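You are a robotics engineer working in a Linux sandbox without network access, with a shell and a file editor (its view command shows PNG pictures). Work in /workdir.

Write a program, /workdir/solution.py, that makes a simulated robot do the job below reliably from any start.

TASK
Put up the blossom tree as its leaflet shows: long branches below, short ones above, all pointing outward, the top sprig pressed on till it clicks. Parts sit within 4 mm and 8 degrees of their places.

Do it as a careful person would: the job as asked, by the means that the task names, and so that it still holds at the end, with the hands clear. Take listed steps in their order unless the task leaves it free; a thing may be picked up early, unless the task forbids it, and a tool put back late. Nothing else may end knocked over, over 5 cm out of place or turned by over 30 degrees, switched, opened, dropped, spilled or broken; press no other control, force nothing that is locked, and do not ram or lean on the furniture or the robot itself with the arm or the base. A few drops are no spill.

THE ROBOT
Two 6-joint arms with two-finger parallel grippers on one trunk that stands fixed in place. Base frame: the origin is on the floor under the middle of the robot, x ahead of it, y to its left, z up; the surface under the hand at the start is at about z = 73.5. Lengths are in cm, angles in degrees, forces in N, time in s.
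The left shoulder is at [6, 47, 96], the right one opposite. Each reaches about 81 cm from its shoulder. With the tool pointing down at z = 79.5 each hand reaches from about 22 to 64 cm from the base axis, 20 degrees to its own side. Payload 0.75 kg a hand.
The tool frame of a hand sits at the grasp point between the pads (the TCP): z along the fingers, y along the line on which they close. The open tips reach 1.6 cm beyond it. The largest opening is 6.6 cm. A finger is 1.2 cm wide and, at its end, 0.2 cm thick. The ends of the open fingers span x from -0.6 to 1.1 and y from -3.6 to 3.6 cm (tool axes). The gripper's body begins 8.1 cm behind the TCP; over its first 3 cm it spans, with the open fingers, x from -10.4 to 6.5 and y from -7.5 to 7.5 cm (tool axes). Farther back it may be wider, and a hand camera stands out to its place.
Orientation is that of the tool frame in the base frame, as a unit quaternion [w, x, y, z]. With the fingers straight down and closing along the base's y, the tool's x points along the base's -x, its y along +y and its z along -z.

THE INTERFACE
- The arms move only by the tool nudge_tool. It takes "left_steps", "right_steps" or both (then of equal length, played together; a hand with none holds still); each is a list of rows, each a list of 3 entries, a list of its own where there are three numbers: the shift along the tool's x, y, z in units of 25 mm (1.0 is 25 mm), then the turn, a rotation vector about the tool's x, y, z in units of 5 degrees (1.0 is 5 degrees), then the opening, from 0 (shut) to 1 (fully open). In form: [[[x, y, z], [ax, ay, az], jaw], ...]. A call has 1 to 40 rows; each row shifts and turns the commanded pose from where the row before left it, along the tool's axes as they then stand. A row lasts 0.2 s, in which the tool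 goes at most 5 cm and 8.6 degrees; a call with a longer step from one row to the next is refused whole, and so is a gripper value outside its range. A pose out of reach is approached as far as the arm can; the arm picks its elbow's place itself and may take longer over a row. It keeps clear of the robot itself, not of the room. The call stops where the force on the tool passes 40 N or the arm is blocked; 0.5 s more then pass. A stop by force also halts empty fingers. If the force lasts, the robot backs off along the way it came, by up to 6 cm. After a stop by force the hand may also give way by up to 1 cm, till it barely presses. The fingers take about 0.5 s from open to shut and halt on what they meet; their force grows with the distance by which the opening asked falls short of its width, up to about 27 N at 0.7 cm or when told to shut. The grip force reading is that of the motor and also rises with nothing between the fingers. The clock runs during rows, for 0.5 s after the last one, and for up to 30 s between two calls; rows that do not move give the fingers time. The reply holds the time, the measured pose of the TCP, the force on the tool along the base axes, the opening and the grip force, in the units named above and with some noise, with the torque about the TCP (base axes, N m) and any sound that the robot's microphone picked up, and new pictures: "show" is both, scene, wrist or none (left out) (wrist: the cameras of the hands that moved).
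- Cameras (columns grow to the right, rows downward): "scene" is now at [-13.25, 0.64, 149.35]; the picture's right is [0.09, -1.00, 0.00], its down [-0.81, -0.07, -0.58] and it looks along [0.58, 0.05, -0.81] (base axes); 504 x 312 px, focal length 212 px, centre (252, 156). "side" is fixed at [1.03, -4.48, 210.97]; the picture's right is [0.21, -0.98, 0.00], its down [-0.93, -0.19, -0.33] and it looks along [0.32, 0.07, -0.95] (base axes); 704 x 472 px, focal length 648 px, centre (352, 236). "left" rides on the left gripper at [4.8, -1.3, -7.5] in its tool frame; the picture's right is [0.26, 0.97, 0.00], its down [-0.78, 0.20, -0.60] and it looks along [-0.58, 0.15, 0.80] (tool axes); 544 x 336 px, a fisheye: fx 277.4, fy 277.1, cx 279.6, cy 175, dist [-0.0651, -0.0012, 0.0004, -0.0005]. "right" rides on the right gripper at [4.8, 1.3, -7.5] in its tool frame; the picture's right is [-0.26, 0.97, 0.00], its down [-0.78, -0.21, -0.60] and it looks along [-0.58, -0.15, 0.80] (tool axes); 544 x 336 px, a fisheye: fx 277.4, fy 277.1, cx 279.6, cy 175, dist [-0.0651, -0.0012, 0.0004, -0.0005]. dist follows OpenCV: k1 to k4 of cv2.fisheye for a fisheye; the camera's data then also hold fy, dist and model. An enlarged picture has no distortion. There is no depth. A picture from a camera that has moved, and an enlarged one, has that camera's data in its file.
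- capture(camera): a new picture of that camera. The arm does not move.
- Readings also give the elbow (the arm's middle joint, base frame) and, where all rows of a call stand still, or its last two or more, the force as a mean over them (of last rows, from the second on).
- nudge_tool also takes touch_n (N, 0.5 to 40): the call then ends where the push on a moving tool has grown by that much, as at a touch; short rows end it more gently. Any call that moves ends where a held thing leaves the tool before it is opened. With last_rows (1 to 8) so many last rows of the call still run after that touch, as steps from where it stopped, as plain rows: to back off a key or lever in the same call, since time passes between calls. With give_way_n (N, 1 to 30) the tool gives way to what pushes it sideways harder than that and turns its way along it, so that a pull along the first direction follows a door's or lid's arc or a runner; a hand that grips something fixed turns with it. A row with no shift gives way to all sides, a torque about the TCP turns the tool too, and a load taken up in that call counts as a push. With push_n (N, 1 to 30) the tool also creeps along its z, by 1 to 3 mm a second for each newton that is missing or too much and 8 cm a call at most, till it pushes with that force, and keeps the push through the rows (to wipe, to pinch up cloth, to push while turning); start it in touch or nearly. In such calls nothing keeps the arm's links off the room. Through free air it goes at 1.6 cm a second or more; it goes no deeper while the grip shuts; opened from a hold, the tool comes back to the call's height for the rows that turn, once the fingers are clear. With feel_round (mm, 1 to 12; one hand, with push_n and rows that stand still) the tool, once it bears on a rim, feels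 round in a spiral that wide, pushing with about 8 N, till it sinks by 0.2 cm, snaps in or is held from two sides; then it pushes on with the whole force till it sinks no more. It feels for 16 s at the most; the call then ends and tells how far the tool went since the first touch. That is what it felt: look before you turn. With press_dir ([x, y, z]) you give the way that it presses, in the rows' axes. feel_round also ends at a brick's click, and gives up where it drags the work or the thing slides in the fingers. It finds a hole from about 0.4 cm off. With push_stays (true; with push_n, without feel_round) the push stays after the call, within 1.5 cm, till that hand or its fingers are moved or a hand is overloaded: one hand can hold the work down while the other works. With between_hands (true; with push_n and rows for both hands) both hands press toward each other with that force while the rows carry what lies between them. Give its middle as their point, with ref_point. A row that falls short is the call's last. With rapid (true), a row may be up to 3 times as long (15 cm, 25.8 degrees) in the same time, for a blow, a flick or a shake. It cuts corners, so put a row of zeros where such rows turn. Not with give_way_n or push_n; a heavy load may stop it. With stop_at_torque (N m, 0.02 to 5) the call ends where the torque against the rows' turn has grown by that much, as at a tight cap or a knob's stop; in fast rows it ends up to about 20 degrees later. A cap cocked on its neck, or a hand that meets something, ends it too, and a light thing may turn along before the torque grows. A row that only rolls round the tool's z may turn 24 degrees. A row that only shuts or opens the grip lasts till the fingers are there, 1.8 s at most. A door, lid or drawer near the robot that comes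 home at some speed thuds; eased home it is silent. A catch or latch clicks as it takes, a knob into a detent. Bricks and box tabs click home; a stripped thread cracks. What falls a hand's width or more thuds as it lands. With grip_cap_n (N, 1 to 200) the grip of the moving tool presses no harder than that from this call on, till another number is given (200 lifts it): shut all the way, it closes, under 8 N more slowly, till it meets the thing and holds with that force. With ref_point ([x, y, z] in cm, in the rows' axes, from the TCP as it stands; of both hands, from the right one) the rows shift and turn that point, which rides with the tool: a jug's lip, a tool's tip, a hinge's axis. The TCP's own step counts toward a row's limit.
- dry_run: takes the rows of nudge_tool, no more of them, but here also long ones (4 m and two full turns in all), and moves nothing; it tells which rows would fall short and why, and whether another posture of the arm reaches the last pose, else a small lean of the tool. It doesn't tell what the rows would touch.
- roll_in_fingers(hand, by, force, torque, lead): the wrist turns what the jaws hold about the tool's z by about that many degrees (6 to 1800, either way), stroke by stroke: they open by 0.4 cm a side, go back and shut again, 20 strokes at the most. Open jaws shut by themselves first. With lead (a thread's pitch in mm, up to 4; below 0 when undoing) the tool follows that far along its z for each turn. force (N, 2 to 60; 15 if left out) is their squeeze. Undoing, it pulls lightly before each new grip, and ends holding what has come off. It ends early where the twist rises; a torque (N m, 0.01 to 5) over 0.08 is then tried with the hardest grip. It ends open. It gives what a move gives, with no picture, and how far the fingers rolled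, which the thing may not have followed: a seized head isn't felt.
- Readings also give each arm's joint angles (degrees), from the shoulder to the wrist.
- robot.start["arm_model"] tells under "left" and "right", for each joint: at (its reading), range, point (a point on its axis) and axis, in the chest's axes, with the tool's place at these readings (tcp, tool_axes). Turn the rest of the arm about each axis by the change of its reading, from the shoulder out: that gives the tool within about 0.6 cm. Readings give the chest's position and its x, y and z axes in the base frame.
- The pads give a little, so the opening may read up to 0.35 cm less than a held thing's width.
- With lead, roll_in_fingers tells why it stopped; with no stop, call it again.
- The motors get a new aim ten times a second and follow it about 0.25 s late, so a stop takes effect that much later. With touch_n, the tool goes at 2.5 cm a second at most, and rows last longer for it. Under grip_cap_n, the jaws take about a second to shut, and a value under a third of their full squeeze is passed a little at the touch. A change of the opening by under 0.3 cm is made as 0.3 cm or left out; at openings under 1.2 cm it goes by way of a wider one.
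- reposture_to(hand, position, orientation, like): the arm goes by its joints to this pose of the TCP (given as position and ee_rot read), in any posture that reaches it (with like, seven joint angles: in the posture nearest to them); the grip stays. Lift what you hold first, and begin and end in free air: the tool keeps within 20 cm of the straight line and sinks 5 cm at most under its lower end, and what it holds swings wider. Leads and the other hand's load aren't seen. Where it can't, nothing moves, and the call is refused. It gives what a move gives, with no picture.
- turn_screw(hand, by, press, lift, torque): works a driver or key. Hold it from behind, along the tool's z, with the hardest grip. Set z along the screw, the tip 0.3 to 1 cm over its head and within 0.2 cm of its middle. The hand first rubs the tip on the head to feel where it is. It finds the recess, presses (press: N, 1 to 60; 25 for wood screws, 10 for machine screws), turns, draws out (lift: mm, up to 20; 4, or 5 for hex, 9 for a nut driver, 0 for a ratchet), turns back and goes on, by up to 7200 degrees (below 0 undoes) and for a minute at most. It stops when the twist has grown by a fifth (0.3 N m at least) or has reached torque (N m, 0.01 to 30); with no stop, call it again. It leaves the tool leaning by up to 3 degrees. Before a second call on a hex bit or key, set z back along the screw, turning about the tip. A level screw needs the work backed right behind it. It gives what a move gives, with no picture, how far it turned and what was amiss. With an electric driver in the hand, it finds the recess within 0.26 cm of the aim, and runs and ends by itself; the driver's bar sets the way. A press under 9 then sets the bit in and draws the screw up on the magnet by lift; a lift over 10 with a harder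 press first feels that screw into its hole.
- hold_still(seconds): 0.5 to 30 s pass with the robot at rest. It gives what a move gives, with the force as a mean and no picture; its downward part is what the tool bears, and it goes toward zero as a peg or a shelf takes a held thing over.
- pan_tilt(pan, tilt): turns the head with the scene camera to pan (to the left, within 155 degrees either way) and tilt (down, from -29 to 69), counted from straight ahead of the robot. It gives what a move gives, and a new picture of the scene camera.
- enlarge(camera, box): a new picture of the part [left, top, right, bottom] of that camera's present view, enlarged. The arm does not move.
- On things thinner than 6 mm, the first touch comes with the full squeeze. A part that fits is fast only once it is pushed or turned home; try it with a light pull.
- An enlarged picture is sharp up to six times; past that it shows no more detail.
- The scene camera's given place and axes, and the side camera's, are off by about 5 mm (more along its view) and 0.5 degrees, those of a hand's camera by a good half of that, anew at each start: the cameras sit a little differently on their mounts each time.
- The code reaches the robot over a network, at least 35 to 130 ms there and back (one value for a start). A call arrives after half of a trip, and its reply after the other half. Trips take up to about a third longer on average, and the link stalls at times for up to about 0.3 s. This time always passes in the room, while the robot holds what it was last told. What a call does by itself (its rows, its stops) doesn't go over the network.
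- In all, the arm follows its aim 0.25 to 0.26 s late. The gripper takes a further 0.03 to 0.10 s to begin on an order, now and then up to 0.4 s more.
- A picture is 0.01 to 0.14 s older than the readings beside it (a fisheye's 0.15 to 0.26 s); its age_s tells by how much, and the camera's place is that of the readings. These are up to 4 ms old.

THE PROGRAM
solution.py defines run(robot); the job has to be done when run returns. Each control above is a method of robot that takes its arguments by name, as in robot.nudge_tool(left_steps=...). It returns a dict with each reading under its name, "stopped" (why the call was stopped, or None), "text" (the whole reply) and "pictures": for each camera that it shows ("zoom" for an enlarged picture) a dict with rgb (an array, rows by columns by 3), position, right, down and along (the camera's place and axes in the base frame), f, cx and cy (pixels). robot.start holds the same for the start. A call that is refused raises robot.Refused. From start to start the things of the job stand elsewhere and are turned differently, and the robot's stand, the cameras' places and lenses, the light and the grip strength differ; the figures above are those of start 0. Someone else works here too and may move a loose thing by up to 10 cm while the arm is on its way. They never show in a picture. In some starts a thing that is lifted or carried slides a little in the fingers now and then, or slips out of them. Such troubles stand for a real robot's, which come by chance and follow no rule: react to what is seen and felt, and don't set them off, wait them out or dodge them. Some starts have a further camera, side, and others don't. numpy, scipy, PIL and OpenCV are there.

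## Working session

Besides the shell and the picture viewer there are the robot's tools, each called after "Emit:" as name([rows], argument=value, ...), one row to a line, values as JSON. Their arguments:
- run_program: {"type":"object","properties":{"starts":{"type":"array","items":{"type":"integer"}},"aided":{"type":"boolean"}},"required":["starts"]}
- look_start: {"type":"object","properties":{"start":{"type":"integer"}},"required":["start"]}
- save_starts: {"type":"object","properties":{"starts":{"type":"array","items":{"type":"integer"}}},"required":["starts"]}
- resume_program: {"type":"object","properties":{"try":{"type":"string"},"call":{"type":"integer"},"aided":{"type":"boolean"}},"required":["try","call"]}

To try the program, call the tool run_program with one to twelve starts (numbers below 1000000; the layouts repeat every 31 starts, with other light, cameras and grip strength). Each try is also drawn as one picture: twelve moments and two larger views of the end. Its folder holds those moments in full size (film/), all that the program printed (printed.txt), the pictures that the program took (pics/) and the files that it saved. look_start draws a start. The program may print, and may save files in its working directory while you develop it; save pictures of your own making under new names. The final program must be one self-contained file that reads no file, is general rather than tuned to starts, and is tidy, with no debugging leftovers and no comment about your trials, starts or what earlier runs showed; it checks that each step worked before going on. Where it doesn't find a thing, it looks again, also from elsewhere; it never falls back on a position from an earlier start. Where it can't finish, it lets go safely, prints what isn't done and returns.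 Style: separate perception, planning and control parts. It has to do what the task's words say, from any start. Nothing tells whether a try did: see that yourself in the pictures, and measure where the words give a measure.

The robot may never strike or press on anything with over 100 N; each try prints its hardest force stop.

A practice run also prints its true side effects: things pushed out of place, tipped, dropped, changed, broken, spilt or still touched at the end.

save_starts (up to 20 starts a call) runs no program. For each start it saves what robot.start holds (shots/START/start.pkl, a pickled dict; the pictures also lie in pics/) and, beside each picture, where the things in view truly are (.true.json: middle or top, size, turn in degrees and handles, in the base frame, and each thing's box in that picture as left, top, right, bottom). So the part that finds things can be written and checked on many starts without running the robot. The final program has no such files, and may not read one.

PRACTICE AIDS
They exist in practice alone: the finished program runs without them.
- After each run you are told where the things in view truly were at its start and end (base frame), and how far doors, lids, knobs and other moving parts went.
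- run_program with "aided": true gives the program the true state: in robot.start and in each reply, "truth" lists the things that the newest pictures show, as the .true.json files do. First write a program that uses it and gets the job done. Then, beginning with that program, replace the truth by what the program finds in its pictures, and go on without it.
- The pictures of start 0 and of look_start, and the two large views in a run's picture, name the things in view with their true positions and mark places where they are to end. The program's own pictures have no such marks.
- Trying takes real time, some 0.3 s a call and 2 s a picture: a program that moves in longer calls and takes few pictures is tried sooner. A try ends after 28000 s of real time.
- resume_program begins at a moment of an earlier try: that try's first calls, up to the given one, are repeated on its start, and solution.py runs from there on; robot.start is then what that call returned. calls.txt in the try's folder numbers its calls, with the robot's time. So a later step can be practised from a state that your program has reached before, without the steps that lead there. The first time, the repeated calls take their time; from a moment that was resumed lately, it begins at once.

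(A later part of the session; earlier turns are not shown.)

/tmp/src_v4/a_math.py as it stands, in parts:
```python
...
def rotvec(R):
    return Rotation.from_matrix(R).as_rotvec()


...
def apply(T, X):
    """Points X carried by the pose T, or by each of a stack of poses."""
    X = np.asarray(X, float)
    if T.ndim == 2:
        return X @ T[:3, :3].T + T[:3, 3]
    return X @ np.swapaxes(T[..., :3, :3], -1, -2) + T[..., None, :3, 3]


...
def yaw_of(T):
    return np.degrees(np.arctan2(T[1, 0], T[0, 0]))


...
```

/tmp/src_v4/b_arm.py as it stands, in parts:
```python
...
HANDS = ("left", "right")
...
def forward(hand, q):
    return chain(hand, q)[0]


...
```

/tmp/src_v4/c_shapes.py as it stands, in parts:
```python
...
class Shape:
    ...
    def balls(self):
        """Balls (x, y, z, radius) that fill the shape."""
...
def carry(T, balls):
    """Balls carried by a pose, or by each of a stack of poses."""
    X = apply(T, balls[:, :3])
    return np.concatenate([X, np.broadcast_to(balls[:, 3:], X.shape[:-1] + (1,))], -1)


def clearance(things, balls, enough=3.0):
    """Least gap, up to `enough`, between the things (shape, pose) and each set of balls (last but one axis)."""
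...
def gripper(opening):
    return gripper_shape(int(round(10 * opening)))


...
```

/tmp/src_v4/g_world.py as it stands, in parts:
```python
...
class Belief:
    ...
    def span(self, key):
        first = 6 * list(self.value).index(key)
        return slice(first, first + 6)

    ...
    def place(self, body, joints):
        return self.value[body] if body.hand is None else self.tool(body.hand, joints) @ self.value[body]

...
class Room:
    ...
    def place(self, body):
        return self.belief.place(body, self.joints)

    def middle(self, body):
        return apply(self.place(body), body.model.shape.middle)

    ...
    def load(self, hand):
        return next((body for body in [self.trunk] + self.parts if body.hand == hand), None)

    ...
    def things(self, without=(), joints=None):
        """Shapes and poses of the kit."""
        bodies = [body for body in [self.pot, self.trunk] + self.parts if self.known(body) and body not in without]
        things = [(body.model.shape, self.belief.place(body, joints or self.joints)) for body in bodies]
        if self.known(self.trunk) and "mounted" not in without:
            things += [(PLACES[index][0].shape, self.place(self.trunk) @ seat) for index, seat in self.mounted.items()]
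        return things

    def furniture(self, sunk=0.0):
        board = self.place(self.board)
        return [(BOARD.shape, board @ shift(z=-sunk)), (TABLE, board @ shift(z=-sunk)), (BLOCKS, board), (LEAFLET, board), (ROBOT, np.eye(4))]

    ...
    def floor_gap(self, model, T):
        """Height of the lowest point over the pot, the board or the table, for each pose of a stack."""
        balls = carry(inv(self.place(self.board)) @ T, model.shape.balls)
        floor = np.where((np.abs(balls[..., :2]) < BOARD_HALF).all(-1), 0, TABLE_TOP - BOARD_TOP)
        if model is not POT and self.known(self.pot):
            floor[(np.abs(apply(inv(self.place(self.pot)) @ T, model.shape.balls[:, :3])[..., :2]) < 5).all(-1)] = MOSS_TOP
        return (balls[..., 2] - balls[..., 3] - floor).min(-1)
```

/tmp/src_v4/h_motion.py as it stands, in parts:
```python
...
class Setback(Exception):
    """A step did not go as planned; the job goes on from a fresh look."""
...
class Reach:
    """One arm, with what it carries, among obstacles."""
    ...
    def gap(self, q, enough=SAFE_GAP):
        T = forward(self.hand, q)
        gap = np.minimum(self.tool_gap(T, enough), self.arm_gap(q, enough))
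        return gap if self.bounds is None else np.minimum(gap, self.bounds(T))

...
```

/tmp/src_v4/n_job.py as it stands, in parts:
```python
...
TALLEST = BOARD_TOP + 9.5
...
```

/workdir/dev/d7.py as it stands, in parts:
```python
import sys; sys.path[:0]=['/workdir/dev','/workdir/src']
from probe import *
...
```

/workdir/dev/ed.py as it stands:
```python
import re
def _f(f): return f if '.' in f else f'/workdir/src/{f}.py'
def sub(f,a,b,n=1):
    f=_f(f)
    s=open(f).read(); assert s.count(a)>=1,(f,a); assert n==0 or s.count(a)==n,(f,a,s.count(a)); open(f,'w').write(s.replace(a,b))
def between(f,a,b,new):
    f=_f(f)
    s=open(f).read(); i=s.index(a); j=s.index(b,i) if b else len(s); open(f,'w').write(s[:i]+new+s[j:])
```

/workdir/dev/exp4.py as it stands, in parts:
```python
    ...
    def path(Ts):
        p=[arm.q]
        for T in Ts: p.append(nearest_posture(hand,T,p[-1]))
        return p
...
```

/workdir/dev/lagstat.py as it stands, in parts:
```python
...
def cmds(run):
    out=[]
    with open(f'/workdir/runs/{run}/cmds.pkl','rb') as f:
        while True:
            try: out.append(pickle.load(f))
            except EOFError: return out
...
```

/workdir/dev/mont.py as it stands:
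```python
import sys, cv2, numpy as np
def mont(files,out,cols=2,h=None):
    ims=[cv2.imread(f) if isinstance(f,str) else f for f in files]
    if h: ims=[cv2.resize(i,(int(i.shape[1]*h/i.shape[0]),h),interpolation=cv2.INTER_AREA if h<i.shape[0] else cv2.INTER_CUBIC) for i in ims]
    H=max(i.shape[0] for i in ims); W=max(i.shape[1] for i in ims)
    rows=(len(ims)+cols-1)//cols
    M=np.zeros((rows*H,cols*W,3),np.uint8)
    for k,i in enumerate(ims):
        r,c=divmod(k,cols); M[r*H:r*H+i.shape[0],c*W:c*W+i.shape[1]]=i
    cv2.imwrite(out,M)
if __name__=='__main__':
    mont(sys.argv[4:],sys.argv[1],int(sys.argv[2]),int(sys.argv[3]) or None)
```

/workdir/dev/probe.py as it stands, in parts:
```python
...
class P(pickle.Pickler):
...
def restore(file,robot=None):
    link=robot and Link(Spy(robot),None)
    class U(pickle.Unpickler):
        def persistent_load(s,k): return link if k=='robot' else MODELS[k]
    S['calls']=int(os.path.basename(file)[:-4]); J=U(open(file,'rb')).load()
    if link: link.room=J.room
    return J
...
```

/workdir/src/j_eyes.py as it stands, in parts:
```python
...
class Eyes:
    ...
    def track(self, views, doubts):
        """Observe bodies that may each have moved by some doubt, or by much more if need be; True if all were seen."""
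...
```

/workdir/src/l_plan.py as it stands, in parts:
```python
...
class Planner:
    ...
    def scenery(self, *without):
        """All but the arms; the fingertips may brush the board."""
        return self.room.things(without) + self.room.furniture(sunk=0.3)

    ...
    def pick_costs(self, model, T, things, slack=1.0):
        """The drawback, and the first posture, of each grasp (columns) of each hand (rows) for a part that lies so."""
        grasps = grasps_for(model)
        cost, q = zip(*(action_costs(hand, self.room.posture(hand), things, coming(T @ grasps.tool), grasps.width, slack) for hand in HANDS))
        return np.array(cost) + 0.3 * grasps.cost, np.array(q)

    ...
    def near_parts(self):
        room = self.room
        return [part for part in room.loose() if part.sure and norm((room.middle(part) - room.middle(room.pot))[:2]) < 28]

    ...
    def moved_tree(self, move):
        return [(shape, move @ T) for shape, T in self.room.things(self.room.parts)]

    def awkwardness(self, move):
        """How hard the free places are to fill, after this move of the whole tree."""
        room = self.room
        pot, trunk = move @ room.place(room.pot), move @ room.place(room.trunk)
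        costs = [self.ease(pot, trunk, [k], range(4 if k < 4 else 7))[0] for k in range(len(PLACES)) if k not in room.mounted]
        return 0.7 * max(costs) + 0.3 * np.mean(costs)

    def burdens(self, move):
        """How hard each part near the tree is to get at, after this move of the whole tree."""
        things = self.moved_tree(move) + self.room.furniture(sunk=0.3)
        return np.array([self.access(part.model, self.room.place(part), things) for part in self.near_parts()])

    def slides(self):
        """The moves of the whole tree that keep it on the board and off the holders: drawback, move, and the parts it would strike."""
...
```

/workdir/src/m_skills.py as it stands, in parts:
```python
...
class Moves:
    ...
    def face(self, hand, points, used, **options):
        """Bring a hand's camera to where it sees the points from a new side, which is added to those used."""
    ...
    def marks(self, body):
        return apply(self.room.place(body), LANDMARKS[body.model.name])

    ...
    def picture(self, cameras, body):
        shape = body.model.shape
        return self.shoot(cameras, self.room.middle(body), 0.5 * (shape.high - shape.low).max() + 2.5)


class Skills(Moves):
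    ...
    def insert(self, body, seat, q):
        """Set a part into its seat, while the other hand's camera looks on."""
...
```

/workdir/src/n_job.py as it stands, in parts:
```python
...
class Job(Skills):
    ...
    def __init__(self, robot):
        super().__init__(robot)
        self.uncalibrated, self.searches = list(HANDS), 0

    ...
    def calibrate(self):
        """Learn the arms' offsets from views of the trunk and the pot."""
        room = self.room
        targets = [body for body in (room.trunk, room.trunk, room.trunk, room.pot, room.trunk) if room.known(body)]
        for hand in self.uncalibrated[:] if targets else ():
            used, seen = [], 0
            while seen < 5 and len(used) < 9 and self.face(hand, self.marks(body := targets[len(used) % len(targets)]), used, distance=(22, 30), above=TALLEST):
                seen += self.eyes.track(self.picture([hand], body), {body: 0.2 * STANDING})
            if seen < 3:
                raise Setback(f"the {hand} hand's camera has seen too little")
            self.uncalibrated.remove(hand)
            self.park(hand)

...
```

```bash
cd /workdir && for s in 9 11 14 39; do echo == $s; grep -B7 "SETBACK" runs/026_start$s/log.txt | cut -c1-150; done | head -70; echo; grep -B6 -m1 "SETBACK" runs/026_start12/log.txt | cut -c1-150
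```

```text
== 9
[228 402s] ---- step long cpu 81
[228 402s] seats [0.]
[228 402s] pick_up long right site2 cost 10.8
[230 411s]  obs r:lo 9/13 -> long 0.25cm 0.2d 
[232 414s]  settle 0.30 0.5d -> 0.19 0.3d in 1
[233 416s]  slide fetch [-0.07  0.12 -0.01] 0.2d F [-4.1, -8.2, 3.4]
[234 419s]  shut right 1.54 10.1
[236 423s]  SETBACK the fingers missed the long
== 11
[530 977s] seats [0. 0. 0. 0.]
[530 977s] best_put 2.8
[530 977s] insert sprig  [  21   46   53 -122  -76  -89]
[535 987s]  obs l:sp 3/11 r:sp 3/6 s:sp 4/7 l:tr 47/58 r:tr 29/44 s:tr 35/46 -> sprig LOST trunk 0.05cm 0.1d 
[535 987s]  obs l:sp 5/10 r:sp 5/7 s:sp 3/7 l:tr 47/58 r:tr 29/44 s:tr 35/46 -> sprig 0.69cm 12.1d  trunk 0.05cm 0.1d 
[535 987s]  offset [-0.13 -0.09  2.09] [-10.2   2.   -5.7] F [0.9, 0.1, 2.1]
[535 987s]  enter sprig 
[535 987s]   SETBACK the right arm can't reach that far
== 14
[45 102s] obs r:tr 17/100 -> trunk LOST
[45 102s] obs r:tr 17/112 -> trunk LOST
[47 106s] obs r:tr 10/125 -> trunk LOST
[47 106s] obs r:tr 11/125 -> trunk LOST
[49 113s] obs r:tr 2/66 -> trunk LOST
[49 113s] obs r:tr 8/118 -> trunk LOST
[51 120s] obs r:po 58/76 -> pot 0.17cm 0.7d 
[51 120s] SETBACK the right hand's camera has seen too little
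--
[229 555s] ---- step trunk cpu 216
[229 555s] seats [0.84 0.44 0.   0.72]
[229 555s] pick_up trunk left site5 cost 2.6
[231 571s]  obs l:tr 63/80 -> trunk 0.29cm 0.8d 
[233 575s]  settle 0.25 0.2d -> 0.13 0.3d in 1
[234 577s]  slide fetch [-0.02  0.04  0.08] 0.3d F [-3.0, 8.1, 3.1]
[235 578s]  shut left 0.0 26.0
[237 581s]  SETBACK the fingers missed the trunk
--
[400 821s] ---- step long cpu 273
[400 821s] seats [0. 0.]
[400 821s] pick_up long left site2 cost 4.0
[403 834s]  obs l:lo 11/17 -> long 0.36cm 0.9d 
[404 836s]  settle 0.17 0.4d -> 0.17 0.4d in 0
[405 837s]  slide fetch [-0.08 -0.17 -0.05] 0.4d F [-2.0, 1.6, 6.4]
[406 840s]  shut left 2.23 9.6
[408 842s]  SETBACK the fingers missed the long
== 39
[323 572s]   slide push_home [-1.55  0.03 -0.94] 1.5d F [-2.4, -3.2, 13.5]
[326 572s]   obs l:sh 7/11 r:sh 2/9 s:sh 2/2 l:tr 59/70 r:tr 43/47 s:tr 25/33 -> short LOST trunk 0.15cm 1.2d 
[326 572s]   obs l:sh 7/9 r:sh 3/5 s:sh 2/2 l:tr 59/70 r:tr 43/46 s:tr 25/33 -> short 0.24cm 6.8d  trunk 0.15cm 1.2d 
[326 572s]   offset [ 0.04 -0.45  1.1 ] [-5.3  1.3 -1.3] F [-2.4, -3.2, 13.5]
[331 577s]   obs l:tr 58/70 r:tr 53/58 s:tr 18/26 -> trunk 0.36cm 2.4d 
[331 577s]   obs l:sh 12/13 r:sh 4/5 s:sh 5/6 -> short 0.70cm 3.6d 
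[331 577s]   offset [-0.07  0.03  0.83] [ 2.1  2.9 -0.7] F None
[331 577s]   SETBACK the short is not home yet

[93 225s] seats [0.28 0.56 0.   0.86]
[93 225s] best_put 0.8
[93 225s] insert trunk  [35 41 68 67 53 88]
[99 244s]  obs l:tr 37/48 r:tr 39/42 s:tr 92/109 l:po 54/66 r:po 17/26 s:po 93/110 -> trunk 1.11cm 13.3d  pot 0.06cm 0.1d 
[99 244s]  offset [ 0.14 -3.07  3.69] [-13.1  -0.6  -0.3] F [-1.2, -0.9, 0.9]
[99 244s]  enter trunk 
[99 244s]   SETBACK the trunk or its seat has moved
```

```bash
cd /workdir && awk -F'[][ ]' '$2<=260' runs/026_start14/log.txt | cut -c1-120 | grep -v -E "retreat|park|^\S+ \S+ inspect" | head -130 | awk '{printf "%s | ", $0; if (NR%2==0) print ""}'
```

```text
[0 0s] anchor left [0. 0. 0. 0. 0. 0.] | [2 4s] anchor right [0. 0. 0. 0. 0. 0.] | 
[4 8s] survey | [14 10s]  obs s:po 130/134 -> pot 0.11cm 0.1d  | 
[14 10s]  obs s:tr 104/124 -> trunk 0.00cm 0.0d  | [14 10s]  parts lo[31 22]/54? lo[60 31]/57? sh[39  9]/127? sh[ 34 -19]/126? lo[41 24]/17? lo[50 24]/5? sp[ 52 -14]/89? s | 
[14 10s] ---- step trunk cpu 10 | [16 23s] obs l:tr 123/138 -> trunk 0.10cm 0.1d  | 
[18 27s] obs l:tr 2/53 -> trunk LOST | [18 27s] obs l:tr 4/48 -> trunk LOST | 
[20 31s] obs l:tr 15/98 -> trunk LOST | [20 31s] obs l:tr 16/105 -> trunk LOST | 
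[22 40s] obs l:po 84/123 -> pot 0.62cm 0.2d  | [24 46s] obs l:tr 9/100 -> trunk LOST | 
[24 46s] obs l:tr 6/87 -> trunk LOST | [26 50s] obs l:tr 11/118 -> trunk LOST | 
[26 50s] obs l:tr 6/78 -> trunk LOST | [28 56s] obs l:tr 11/93 -> trunk LOST | 
[28 56s] obs l:tr 10/95 -> trunk LOST | [30 60s] obs l:tr 2/55 -> trunk LOST | 
[30 60s] obs l:tr 11/90 -> trunk LOST | [32 66s] obs l:po 73/81 -> pot 0.28cm 0.5d  | 
[35 74s] obs r:tr 9/68 -> trunk LOST | [35 74s] obs r:tr 13/74 -> trunk LOST | 
[37 80s] obs r:tr 10/57 -> trunk LOST | [37 80s] obs r:tr 11/59 -> trunk LOST | 
[39 84s] obs r:tr 2/20 -> trunk LOST | [39 84s] obs r:tr 7/126 -> trunk LOST | 
[41 92s] obs r:po 29/116 -> pot LOST | [41 92s] obs r:po 67/116 -> pot 0.29cm 1.5d  | 
[43 99s] obs r:tr 1/53 -> trunk LOST | [43 99s] obs r:tr 8/79 -> trunk LOST | 
[45 102s] obs r:tr 17/100 -> trunk LOST | [45 102s] obs r:tr 17/112 -> trunk LOST | 
[47 106s] obs r:tr 10/125 -> trunk LOST | [47 106s] obs r:tr 11/125 -> trunk LOST | 
[49 113s] obs r:tr 2/66 -> trunk LOST | [49 113s] obs r:tr 8/118 -> trunk LOST | 
[51 120s] obs r:po 58/76 -> pot 0.17cm 0.7d  | [51 120s] SETBACK the right hand's camera has seen too little | 
[51 120s] stand_clear | [52 124s] survey | 
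[62 125s]  obs s:po 126/132 -> pot 0.04cm 1.4d  | [62 125s]  obs s:tr 11/134 -> trunk LOST | 
[62 125s]  obs s:tr 18/131 -> trunk LOST | [62 125s]  obs s:tr 103/128 -> trunk 0.26cm 0.0d  | 
[62 125s]  parts lo[31 22]/55? lo[61 31]/57? sh[40  9]/127? sh[ 34 -19]/127? lo[42 24]/13? lo[51 24]/3? sh[ 51 -36]/91?  | [62 125s] ---- step trunk cpu 33 | 
[64 138s] obs r:tr 71/95 -> trunk 0.64cm 0.6d  | [66 143s] obs r:tr 81/104 -> trunk 0.28cm 1.1d  | 
[68 146s] obs r:tr 112/136 -> trunk 0.08cm 1.1d  | [70 151s] obs r:po 107/113 -> pot 0.18cm 0.5d  | 
[72 154s] obs r:tr 92/115 -> trunk 0.11cm 0.2d  | [77 165s]  parts sh[ 50 -36]/90 sure 1 of 8 | 
[81 176s]  parts sh[ 34 -19]/127 sure 2 of 8 | [85 187s]  parts sp[ 52 -14]/92 sure 3 of 8 | 
[89 198s]  obs r:tr 97/125 r:tr 82/100 -> trunk 0.06cm 0.1d  | [93 204s]  parts  sure 3 of 7 | 
[97 213s]  parts lo[31 22]/55? sure 3 of 7 | [101 225s]  parts lo[31 22]/116? sure 3 of 7 | 
[105 234s]  parts lo[31 22]/56 sure 4 of 7 | [109 245s]  parts lo[42 24]/13? lo[51 24]/19? sure 4 of 7 | 
[113 257s]  parts lo[42 24]/13? lo[51 23]/5 sure 5 of 7 | [117 268s]  parts lo[51 23]/5? sure 4 of 7 | 
[121 281s]  parts sh[52 31]/99? lo[41 23]/76? lo[52 23]/17? sure 4 of 8 | [125 291s]  parts lo[41 30]/27? sure 4 of 8 | 
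[129 302s]  parts lo[40 23]/16 sure 5 of 8 | [133 312s]  parts sh[52 31]/99? lo[60 30]/54 sure 6 of 8 | 
[137 321s]  parts lo[52 23]/17? sure 6 of 8 | [141 330s]  parts  sure 5 of 6 | 
[145 343s]  parts lo[60 30]/56? sure 5 of 7 | [149 355s]  parts lo[49 23]/22 sure 5 of 7 | 
[153 362s]  parts lo[60 30]/51 sure 6 of 7 | [153 362s] search ['short', 'long'] | 
[155 369s]  parts sh[39  9]/123? lo[31 22]/56? sure 6 of 8 | [155 369s]  inspect short | 
[159 376s]   parts sh[39  9]/128? sure 5 of 8 | [159 376s]  inspect short | 
[163 385s]   parts sh[40  8]/126 sure 5 of 8 | [163 385s]  inspect long | 
[167 395s]   parts lo[40 23]/16? sp[31 21]/101? sure 5 of 8 | [167 395s]  inspect sprig | 
[171 406s]   parts lo[40 23]/16? lo[32 22]/57 sure 6 of 8 | [171 406s]  inspect long | 
[175 418s]   parts lo[40 23]/16? lo[51 23]/5 lo[41 24]/87? sure 6 of 9 | [175 418s]  inspect long | 
[179 429s]   parts lo[32 22]/57? lo[41 23]/3 sure 6 of 8 | [179 429s]  inspect long | 
[183 440s]   parts lo[31 21]/37? sure 6 of 8 | [183 440s]  inspect long | 
[187 452s]   parts lo[61 30]/56 sure 6 of 8 | [187 452s]  inspect long | 
[191 461s]   parts lo[50 22]/20? sure 6 of 8 | [191 461s]  inspect long | 
[195 471s]   parts lo[54 25]/66? sure 5 of 8 | [195 471s]  inspect long | 
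[199 483s]   parts lo[61 30]/56? lo[49 24]/72 sure 6 of 8 | [199 483s]  inspect long | 
[203 493s]   parts lo[60 30]/58? sure 5 of 8 | [203 493s]  inspect long | 
[207 503s]   parts lo[60 30]/52? sure 5 of 8 | [209 510s]  parts lo[31 21]/37? lo[49 24]/72? lo[60 30]/52? sure 5 of 8 | 
[209 510s]  inspect long | [213 516s]   parts lo[31 21]/43? sure 5 of 8 | 
[213 516s]  inspect long | [217 526s]   parts lo[31 21]/67? sure 5 of 8 | 
[217 526s]  inspect long | [221 536s]   parts lo[31 22]/58 sure 6 of 8 | 
[221 536s]  inspect long | [225 546s]   parts lo[50 23]/5 sure 7 of 8 | 
[225 546s]  inspect long | [229 555s]   parts lo[61 30]/55 sure 8 of 8 | 
[229 555s] ---- step trunk cpu 216 | [229 555s] seats [0.84 0.44 0.   0.72] | 
[229 555s] pick_up trunk left site5 cost 2.6 | [231 571s]  obs l:tr 63/80 -> trunk 0.29cm 0.8d  | 
[233 575s]  settle 0.25 0.2d -> 0.13 0.3d in 1 | [234 577s]  slide fetch [-0.02  0.04  0.08] 0.3d F [-3.0, 8.1, 3.1] | 
[235 578s]  shut left 0.0 26.0 | [237 581s]  SETBACK the fingers missed the trunk | 
[237 581s] stand_clear | [239 591s] survey | 
[249 592s]  obs s:po 115/129 -> pot 0.14cm 0.3d  | [249 592s]  obs s:tr 108/135 -> trunk 2.08cm 0.7d  | 
[249 592s]  parts sh[40  9]/126? sure 7 of 8 | [249 592s] ---- step trunk cpu 225 | 
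[253 602s]  obs r:tr 80/108 r:tr 115/144 -> trunk 0.42cm 0.6d  | [257 612s]  parts sh[40  9]/116? sure 7 of 8 | 
```

```bash
cd /workdir && cat > /tmp/d.py <<'EOF'
import sys,os
from probe import *
import probe
probe.log=lambda *a:None
run=sys.argv[1]; cks=sorted(int(f[:-4]) for f in os.listdir(run+'/ck'))
for n in cks[:5]+cks[-1:]:
    J=restore(f'{run}/ck/{n}.pkl'); B=J.room.belief
    for h in HANDS:
        sd=np.sqrt(np.diag(B.cov)); print(n,h,np.degrees(B.value['joints',h]).round(1),np.degrees(sd[B.span(('joints',h))]).round(1),B.value[h][:3,3],np.degrees(rotvec(B.value[h][:3,:3])).round(1),sd[B.span(h)][:3], J.room.middle(J.room.trunk) if h=='left' else '')
EOF
dev/py /tmp/d.py runs/026_start14; ls runs/026_start14/pics | awk -F_ '$1>=229 && $1<=238' | grep png; python3 dev/mont.py /tmp/m1.jpg 3 400 runs/026_start14/ov/0231_*.jpg runs/026_start14/ov/0403_*.jpg runs/026_start9/ov/0230_*.jpg
```

```text
14 left [0. 0. 0. 0. 0. 0.] [1.5 1.5 1.5 2.5 2.5 2.5] [0. 0. 0.] [0. 0. 0.] [0.3 0.3 0.3] [34.15 -2.73 82.93]
14 right [0. 0. 0. 0. 0. 0.] [1.5 1.5 1.5 2.5 2.5 2.5] [0. 0. 0.] [0. 0. 0.] [0.3 0.3 0.3] 
62 left [ 2.2 -0.7  0.2 -5.8 -1.2  0.9] [0.2 0.3 0.3 0.2 0.1 0.4] [0.35 0.29 0.17] [-0.1  0.3  0.2] [0.11 0.12 0.11] [43.22 -3.82 78.59]
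62 right [ 0.  -3.4  3.7  2.3 -3.2 -1.8] [0.2 0.4 0.6 0.2 0.3 0.5] [-0.91 -0.6   0.7 ] [1.1 0.7 0.7] [0.2  0.22 0.15] 
229 left [ 2.2 -0.3 -0.2 -6.2 -1.5  0.4] [0.2 0.2 0.3 0.2 0.2 0.5] [0.18 0.3  0.18] [-0.1  0.2  0.1] [0.06 0.07 0.05] [42.92 -4.31 78.48]
229 right [-0.6 -0.5  0.5  2.  -0.9 -2.5] [0.2 0.2 0.2 0.1 0.1 0.4] [-0.14 -0.48  0.48] [-0.3  0.1  0.3] [0.05 0.05 0.06] 
249 left [ 1.8 -0.3  0.  -6.  -1.8  0.3] [0.2 0.2 0.2 0.2 0.2 0.5] [0.16 0.28 0.2 ] [-0.1  0.2  0.1] [0.06 0.07 0.05] [44.86 -3.76 78.52]
249 right [-0.7 -0.6  0.6  2.  -0.9 -2.5] [0.1 0.2 0.2 0.1 0.1 0.4] [-0.15 -0.47  0.47] [-0.3  0.1  0.3] [0.05 0.05 0.06] 
271 left [ 1.7 -0.2 -0.  -6.  -1.6  0.3] [0.1 0.2 0.2 0.2 0.1 0.4] [0.12 0.2  0.17] [-0.3  0.3  0.2] [0.05 0.06 0.05] [45.03 -3.66 80.86]
271 right [-0.7 -0.4  0.4  2.1 -0.8 -2.6] [0.1 0.2 0.2 0.1 0.1 0.4] [-0.16 -0.44  0.43] [-0.3  0.1  0.4] [0.05 0.04 0.05] 
802 left [ 2.3  0.1 -0.2 -6.3 -1.2  0.4] [0.1 0.1 0.1 0.1 0.1 0.4] [-0.11  0.06  0.04] [-0.3  0.3  0.2] [0.04 0.03 0.02] [51.13  6.44 85.13]
802 right [-0.8 -0.3  0.3  2.2 -0.9 -2.8] [0.1 0.1 0.1 0.1 0.1 0.4] [-0.19 -0.45  0.41] [-0.5  0.1  0.4] [0.04 0.02 0.02] 
230_zoom.png
233_zoom.png
235_zoom.png
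237_zoom.png
```

View /tmp/m1.jpg

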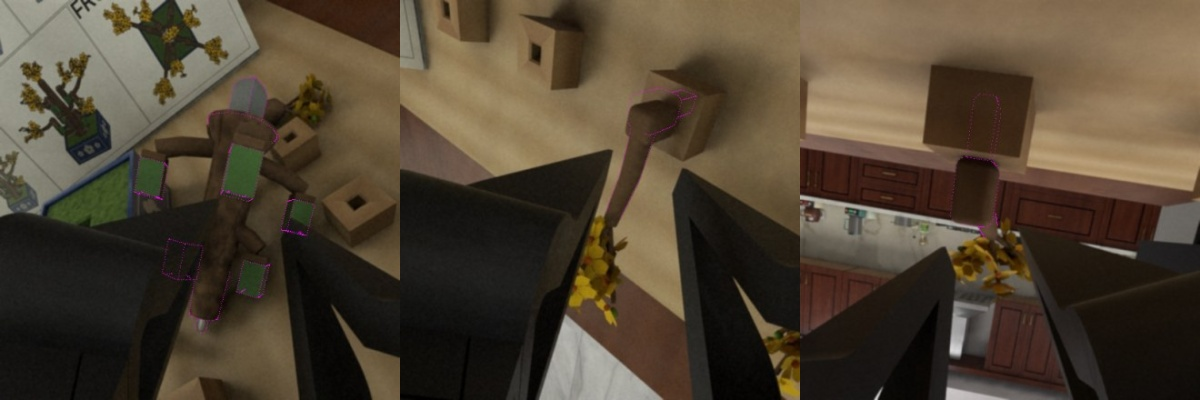

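```bash
cd /workdir && cat > dev/d10.py <<'EOF'
# true clearance of the early moves, by the final calibration
import sys,os,pickle
from probe import *
import probe
probe.log=lambda *a:None
for run in sys.argv[1:]:
    cks=sorted(int(f[:-4]) for f in os.listdir(run+'/ck'))
    R0=restore(f'{run}/ck/{cks[0]}.pkl').room; B=restore(f'{run}/ck/{cks[-1]}.pkl').room.belief
    f=open(run+'/cmds.pkl','rb'); out=[]
    while True:
        c=pickle.load(f)
        if c['call']>45: break
        h=c['hand']; a=np.vstack([c['aim0'],c['aims']]); q=np.concatenate([np.linspace(x,y,20) for x,y in zip(a,a[1:])])
        q=q-np.array([lag(h,x)[0] for x in q])
        g=[Reach(h,R0.things(),6.6).gap(q+o,9.).min() for o in (0,B.value['joints',h])]
        out.append(f"{c['call']}{h[0]} {g[0]:.1f}/{g[1]:.1f}")
    print(run,' '.join(out))
EOF
dev/py dev/d10.py runs/026_start*; cat src/h_motion.py | sed -n '/^class Reach/,$p'
```

```text
runs/026_start11 2l 2.8/3.1 4r 5.3/5.6 15l 5.6/5.8 17l 5.9/5.8 19l 4.6/4.8 21l 2.7/2.9 23l 3.7/4.1 25l 5.1/5.2 26r 5.6/5.9 28r 6.2/6.5 30r 6.7/6.8 32r 2.3/2.4 34r 2.3/2.4 36r 4.1/3.9 37r 5.3/5.6 39r 4.6/5.1 41r 3.2/3.6 43r 3.5/3.8 45r 4.3/4.3
runs/026_start12 2l 5.2/5.2 4r 5.0/5.0 15l 5.6/5.6 17l 6.3/6.4 19l 6.5/6.5 21l 2.5/2.4 23l 5.0/5.5 25l 5.5/5.6 26r 5.6/5.7 28r 6.0/5.8 30r 3.6/3.7 32r 3.6/3.7 34r 3.3/3.4 36r 3.3/3.4 37r 5.5/5.6 39r 6.5/6.6 41r 5.2/5.3 43r 5.2/5.3 45r 5.8/5.8
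runs/026_start14 2l 5.0/5.2 4r 5.2/5.2 15l 5.6/5.7 17l 4.8/3.5 19l 4.7/4.3 21l 1.8/1.9 23l 1.9/1.9 25l 3.0/3.1 27l 3.2/3.3 29l 7.2/7.3 31l 2.9/3.5 33l 5.3/5.6 34r 5.6/5.7 36r 6.7/7.1 38r 3.6/3.7 40r 3.6/3.7 42r 3.0/3.4 44r 3.1/3.4
runs/026_start15 2l 5.3/5.4 4r 5.0/5.0 15l 5.6/5.8 17l 5.9/6.1 19l 3.1/3.3 22l 3.1/3.3 24l 4.8/5.0 26l 4.9/5.0 27r 5.6/5.7 29r 6.2/6.3 31r 6.9/7.0 33r 3.3/2.9 35r 2.0/1.7 37r 3.9/4.1 38r 5.5/5.6 40r 2.7/2.8 42r 2.7/2.8 44r 3.4/3.5
runs/026_start16 2l 5.2/5.1 4r 5.2/5.2 15l 5.6/5.5 17l 6.6/6.5 19l 4.7/4.4 21l 3.1/3.2 23l 4.1/3.8 25l 4.1/4.0 26r 5.6/5.6 28r 6.8/6.3 30r 5.0/4.8 32r 1.7/1.6 34r 1.7/1.6 36r 4.1/4.1 37r 5.6/5.6 39r 6.7/6.7 41r 2.4/2.4 43r 2.4/2.4 45r 5.4/5.5
runs/026_start34 2l 5.2/5.4 4r 5.0/5.2 12l 5.6/5.7 14l 3.4/3.4 16l 2.5/2.6 18l 3.9/3.8 20l 3.8/3.7 22l 4.3/4.3 23r 5.6/5.8 25r 6.4/7.3 27r 3.0/3.9 29r 3.2/3.4 31r 3.5/3.7 33r 5.4/5.6 34r 5.4/5.6 36r 8.1/8.1 38r 7.9/7.9 40r 5.6/5.7 42r 5.6/5.7 44r 6.9/7.4
runs/026_start39 2l 5.1/5.0 4r 4.9/4.8 12l 5.6/5.4 14l 3.6/3.5 16l 2.6/2.5 18l 2.1/1.9 20l 2.1/1.9 22l 5.8/5.6 23r 5.6/5.6 25r 6.8/6.4 27r 5.5/5.7 29r 2.0/2.3 31r 2.7/2.8 33r 4.7/4.8 34r 5.6/5.6 36r 6.5/6.5 38r 6.5/6.5 40r 7.4/7.3 42r 6.8/6.8 44r 6.9/6.9
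runs/026_start9 2l 5.0/5.0 4r 4.3/4.5 15l 5.6/5.6 17l 3.5/3.5 19l 3.5/3.5 21l 4.1/4.1 23l 4.2/4.3 25l 5.6/5.6 26r 5.6/5.6 28r 7.3/7.4 30r 4.6/4.8 32r 1.5/1.9 34r 1.5/1.9 36r 5.5/5.6 37r 5.5/5.6 39r 6.2/6.3 41r 6.2/6.3 43r 3.7/3.8 45r 3.7/3.8
class Reach:
    """One arm, with what it carries, among obstacles."""

    def __init__(self, hand, things, opening, load=None, bounds=None, margin=0.0):
        self.hand, self.things, self.bounds = hand, things, bounds
        self.shape = gripper(opening)
        self.balls = self.shape.balls if load is None else np.r_[self.shape.balls, load]
        self.rear = self.balls[(self.balls[:, 2] > -14) & (np.hypot(*self.balls[:, :2].T) > 4.5)]
        self.balls = self.balls + [0, 0, 0, margin]

    def tool_gap(self, T, enough=SAFE_GAP):
        return clearance(self.things, carry(T, self.balls), enough)

    def arm_gap(self, q, enough=SAFE_GAP):
        links, rear = arm_balls(self.hand, q), carry(forward(self.hand, q), self.rear)
        between = np.linalg.norm(links[..., :-1, None, :3] - rear[..., None, :, :3], axis=-1)
        own = (between - links[..., :-1, None, 3] - rear[..., None, :, 3]).min((-1, -2))
        return np.minimum(clearance(self.things, links, enough), own)

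    def gap(self, q, enough=SAFE_GAP):
        T = forward(self.hand, q)
        gap = np.minimum(self.tool_gap(T, enough), self.arm_gap(q, enough))
        return gap if self.bounds is None else np.minimum(gap, self.bounds(T))

    def route(self, start, goal):
        """Joint-space waypoints from start to goal that keep clear of everything."""
        ends = np.array([start, goal])
        floors, widening = self.gap(ends) - 0.1, 0.1

        def free(a, b):
            if (min(abs(a[4]), abs(b[4])) < 0.2 or a[4] * b[4] < 0) and abs(a[3] - b[3]) > 0.2 + 1.6 * abs(a[4] - b[4]):
                return False
            q = np.linspace(a, b, 2 + int(travel(a, b) / 1.5))
            need = np.minimum(SAFE_GAP - 0.01, (floors + widening * travel(q[:, None], ends)).min(1))
            return all((self.gap(q[part]) >= need[part]).all() for part in (slice(2, None, 5), slice(None)) if len(q[part]))

        if free(start, goal):
            return [start, goal]
        raised = [nearest_posture(self.hand, shift(z=up) @ forward(self.hand, q) @ shift(z=-back), q)
                  for up, back in ((6, 4), (0, 8), (14, 6), (10, 14)) for q in ends]
        trees = [[(start, None)], [(goal, None)]]
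        for attempt in range(1500):
            side = attempt % 2
            if attempt < len(raised):
                target = raised[attempt]
            elif attempt < 300:
                centre = raised[RANDOM.integers(len(raised))] if attempt % 3 else np.mean(raised[-2:], 0)
                target = centre + RANDOM.normal(size=6) * RANDOM.choice([3, 8, 16]) / LEVERS
            else:
                side, widening = int(len(trees[1]) < len(trees[0])) if attempt % 4 else RANDOM.integers(2), 0.02
                centre = trees[side][RANDOM.integers(len(trees[side]) // 2, len(trees[side]))][0]
                tried = centre + RANDOM.normal(size=(12, 6)) * RANDOM.choice([1, 2, 4, 8]) / LEVERS
                target = tried[(self.gap(tried, 4.0) - 9 * ~in_range(tried)).argmax()]
            if not in_range(target) or self.gap(target) < min(SAFE_GAP - 0.01, floors[side] + 5 * widening):
                continue
            links = [None, None]
            for s in (side, 1 - side):
                order = np.argsort(travel(np.array([node[0] for node in trees[s]]), target))
                links[s] = next((trees[s][i] for i in order[:2] if free(trees[s][i][0], target)), None)
            if links[0] and links[1]:
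                return straighten(lineage(links[0])[::-1] + [target] + lineage(links[1]), free)
            for s in (0, 1):
                if links[s]:
                    trees[s].append((target, links[s]))
        return None

    def viewpoints(self, now, points, scenery, used=(), distance=(15, 24), rise=(25, 85), above=0.0, count=2500):
        """Postures, best first, from which the hand's camera sees the points from a new side, with the hand above a height."""
        target, mount = points.mean(0), camera_mount(self.hand)
        toward = (spin(2, RANDOM.uniform(-np.pi, np.pi, count)) @ spin(1, np.radians(RANDOM.uniform(*rise, count))))
        C = np.tile(np.eye(4), (count, 1, 1))
        C[:, :3, :3] = (toward @ spin(1, np.pi / 2) @ spin(2, RANDOM.uniform(-np.pi, np.pi, count))
                        @ spin(0, RANDOM.uniform(-0.45, 0.15, count)) @ spin(1, RANDOM.uniform(-0.35, 0.35, count)))
        C[:, :3, 3] = target - toward[..., 0] * RANDOM.uniform(*distance, (count, 1))
        q = inverse(self.hand, C @ inv(mount)).reshape(-1, 6)
        side = np.repeat(-toward[..., 0], 2, 0)
        cost = travel(now, q) / 60 + 0.5 * (np.abs(q[:, 4]) < 0.3)
        for direction in used:
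            cost += 3 * np.maximum(0.9 - np.arccos(np.clip(side @ direction, -1, 1)), 0)
        heights = (C @ inv(mount))[:, 2] @ np.c_[self.balls[:, :3], np.ones(len(self.balls))].T - self.balls[:, 3]
        order = np.flatnonzero(in_range(q) & np.repeat(heights.min(1) > above, 2))
        order, found = order[np.argsort(cost[order])], []
        for part in np.array_split(order, 1 + len(order) // 150):
            found += list(part[self.gap(q[part]) > SAFE_GAP - 0.01]) if len(part) else []
            if len(found) >= 70:
                break
        if not found:
            return []
        T = forward(self.hand, q[found])
        seen = in_sight(scenery, (T @ mount)[:, :3, 3], points) & in_sight([(self.shape, np.eye(4))], mount[:3, 3], apply(inv(T), points))
        return list(q[found][np.argsort(cost[found] - 4 * seen.mean(1))[:4]])


def lineage(node):
    return [] if node is None else [node[0]] + lineage(node[1])


def straighten(path, free):
    for last in range(len(path) - 1, 1, -1):
        if free(path[0], path[last]):
            return [path[0]] + straighten(path[last:], free)
    return path if len(path) < 3 else [path[0]] + straighten(path[1:], free)


def along(hand, q, poses):
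    """Joint angles that lead the tool from the posture q through the poses."""
    path = [q]
    for T in poses:
        path.append(nearest_posture(hand, T, path[-1]))


def line(hand, q, goal, step=0.6):
    """Joint angles along the straight way of the tool from the posture q to the pose goal."""
    T = forward(hand, q)
    far, angle = apart(T, goal)
    return along(hand, q, [blend(T, goal, t) for t in np.linspace(0, 1, 2 + int(max(far / step, angle / 3)))[1:]])
```

```bash
cd /workdir && cat > /tmp/e3.py <<'EOF'
import sys; sys.path.insert(0,'/workdir/dev')
from ed import *
between('n_job','''            used, seen = [], 0
''','''            self.uncalibrated.remove(hand)''','''            used, lost = [], 0
            for body in 2 * targets:
                if self.sightings[hand] < 5 and self.face(hand, self.marks(body), used, distance=(22, 30), above=TALLEST):
                    seen = self.eyes.track(self.picture([hand], body), {body: 0.2 * STANDING})
                    self.sightings[hand], lost = self.sightings[hand] + seen, 0 if seen else lost + 1
                    if lost == 2:
                        raise Setback(f"the {body.model.name} is not where it was")
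            if self.sightings[hand] < 3:
                raise Setback(f"the {hand} hand's camera has seen too little")
''')
sub('n_job','self.uncalibrated, self.searches = list(HANDS), 0','self.uncalibrated, self.sightings, self.searches = list(HANDS), dict.fromkeys(HANDS, 0), 0')
EOF
dev/py /tmp/e3.py; cat > /tmp/d.py <<'EOF'
import sys,os,pickle
from probe import *
import probe
probe.log=lambda *a:None
run='runs/026_start12'
f=open(run+'/cmds.pkl','rb'); C={}
while True:
    try: c=pickle.load(f); C[c['call']]=c
    except EOFError: break
for ck,n in ((526,531),(556,560),(576,580)):
    R=restore(f'{run}/ck/{ck}.pkl').room; b=[p for p in R.parts if p.model is SHORT][0]; h='right'
    T=forward(h,C[n]['read']+R.belief.value['joints',h]); balls=carry(T,gripper(2.1).balls); k=(balls[:,2]-balls[:,3]).argmin()
    print(R.middle(b),'peg',apply(R.place(b),[0,0,-1.3]),'floor gap',R.floor_gap(SHORT,R.place(b)[None]),'tool',T[:3,3],'z',T[:3,2],'y',T[:3,1],'lowest',balls[k,2]-balls[k,3],gripper(2.1).balls[k])
    print('   ',[round(float(clearance([t],balls)),2) for t in R.furniture()+[(SHORT.shape,R.place(b))]],R.place(R.board)[:3,3],np.degrees(C[n]['read']).round())
EOF
dev/py /tmp/d.py; sed -n '/^def gripper/,/^def /p' src/c_shapes.py;  python3 dev/mont.py /tmp/m1.jpg 3 400 $(ls runs/026_start12/ov/* | awk -F/ '{split($4,a,"_"); if (a[1]==528||a[1]==529||a[1]==558||a[1]==578) print}')
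```

```text
[ 50.7  -19.36  76.07] peg [ 46.13 -19.83  75.1 ] floor gap [-0.01] tool [ 45.59 -19.94  76.85] z [ 0.33  0.11 -0.94] y [-0.69  0.71 -0.16] lowest 74.98050006819986 [0.52 1.17 1.5  0.12]
    [0.59, 1.49, 0.3, 3.0, 3.0, 0.63] [56.8  -5.77 74.39] [ 36.  33. 105. -14.  24.   4.]
def gripper_shape(millimetres):
    """A hand in its tool frame, with the fingers that far apart."""
    pieces = [block([-0.1, 0, -8.4], [2.9, 7.6, 1.3], 0.8), block([-0.8, 0, -11.3], [3.0, 2.4, 2.0], 1.0),
              block([-8.0, 0, -11.3], [3.0, 2.7, 2.5], 1.2), block([-4.0, 0, -13.0], [3.0, 2.0, 1.5], 1.4),
              rod([0, 0, -15.5], [0, 0, -20], 3.8), rod([5.0, -1.4, -8.1], [5.0, 1.4, -8.1], 1.4), rod([4.6, 0, -9.3], [2.0, 0, -11.0], 1.6)]
    for side in (-1, 1):
        for z in (1.5, 1.2, 0.85, 0.4, -0.15, -0.85, -1.7, -2.7, -3.9):
            back = 1.6 - z
            radius = 0.1 + back / 6.3
            y, x = side * (millimetres / 20 + radius + 0.05 * max(-z, 0)), 0.6 + 0.35 * back - radius
            pieces.append(rod([-x, y, z], [x, y, z], radius))
        pieces.append(block([0, side * (millimetres / 20 + 1.3), -6.0], [2.0, 1.3, 1.3], 1.1))
    return Shape(pieces)


def gripper(opening):Traceback (most recent call last):
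  File "/tmp/d.py", line 11, in <module>
    R=restore(f'{run}/ck/{ck}.pkl').room; b=[p for p in R.parts if p.model is SHORT][0]; h='right'
      ~~~~~~~^^^^^^^^^^^^^^^^^^^^^^
  File "/workdir/dev/probe.py", line 142, in restore
    S['calls']=int(os.path.basename(file)[:-4]); J=U(open(file,'rb')).load()
                                                     ~~~~^^^^^^^^^^^
FileNotFoundError: [Errno 2] No such file or directory: 'runs/026_start12/ck/556.pkl'
```

View /tmp/m1.jpg

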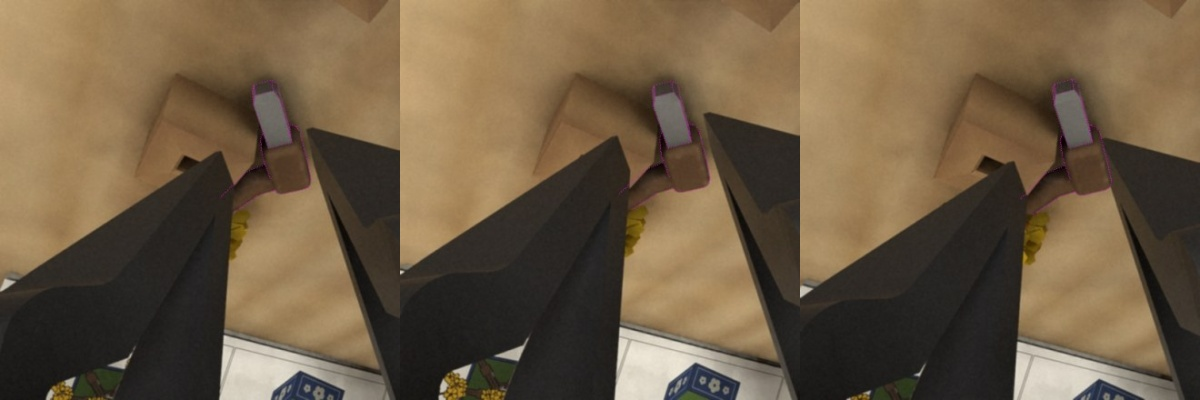

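```bash
cd /workdir && cat > /tmp/d.py <<'EOF'
import sys,time
from probe import *
import probe
probe.log=lambda *a:None
J=restore(sys.argv[1]); R,P=J.room,J.planner; pot=R.place(R.pot); trunk=R.place(R.trunk)
now=P.awkwardness(np.eye(4)); cost,q=P.pick_costs(TRUNK,trunk,P.scenery(R.trunk)); print(now,np.isfinite(cost).sum(1),[(p.model.name,R.middle(p).round()) for p in P.near_parts()],P.burdens(np.eye(4)))
for d,move,struck in P.slides():
    a=P.awkwardness(move)
    if a<8:
        things=[t for t in P.moved_tree(move) if t[0] is not TRUNK.shape]+R.furniture(); c2=P.pick_costs(TRUNK,move@trunk,things)[0]
        print(round(d,1),(move@pot)[:2,3]-pot[:2,3],round(yaw_of(move)),'%.1f'%a,[p.model.name for p in struck],P.burdens(move).round(),(cost+c2).min())
EOF
dev/py /tmp/d.py runs/026_start16/ck/103.pkl
```

```text
11.418014555683248 [ 0 86] [('sprig', array([ 50., -32.,  75.])), ('short', array([53.,  2., 76.]))] [0.25 0.18]
```

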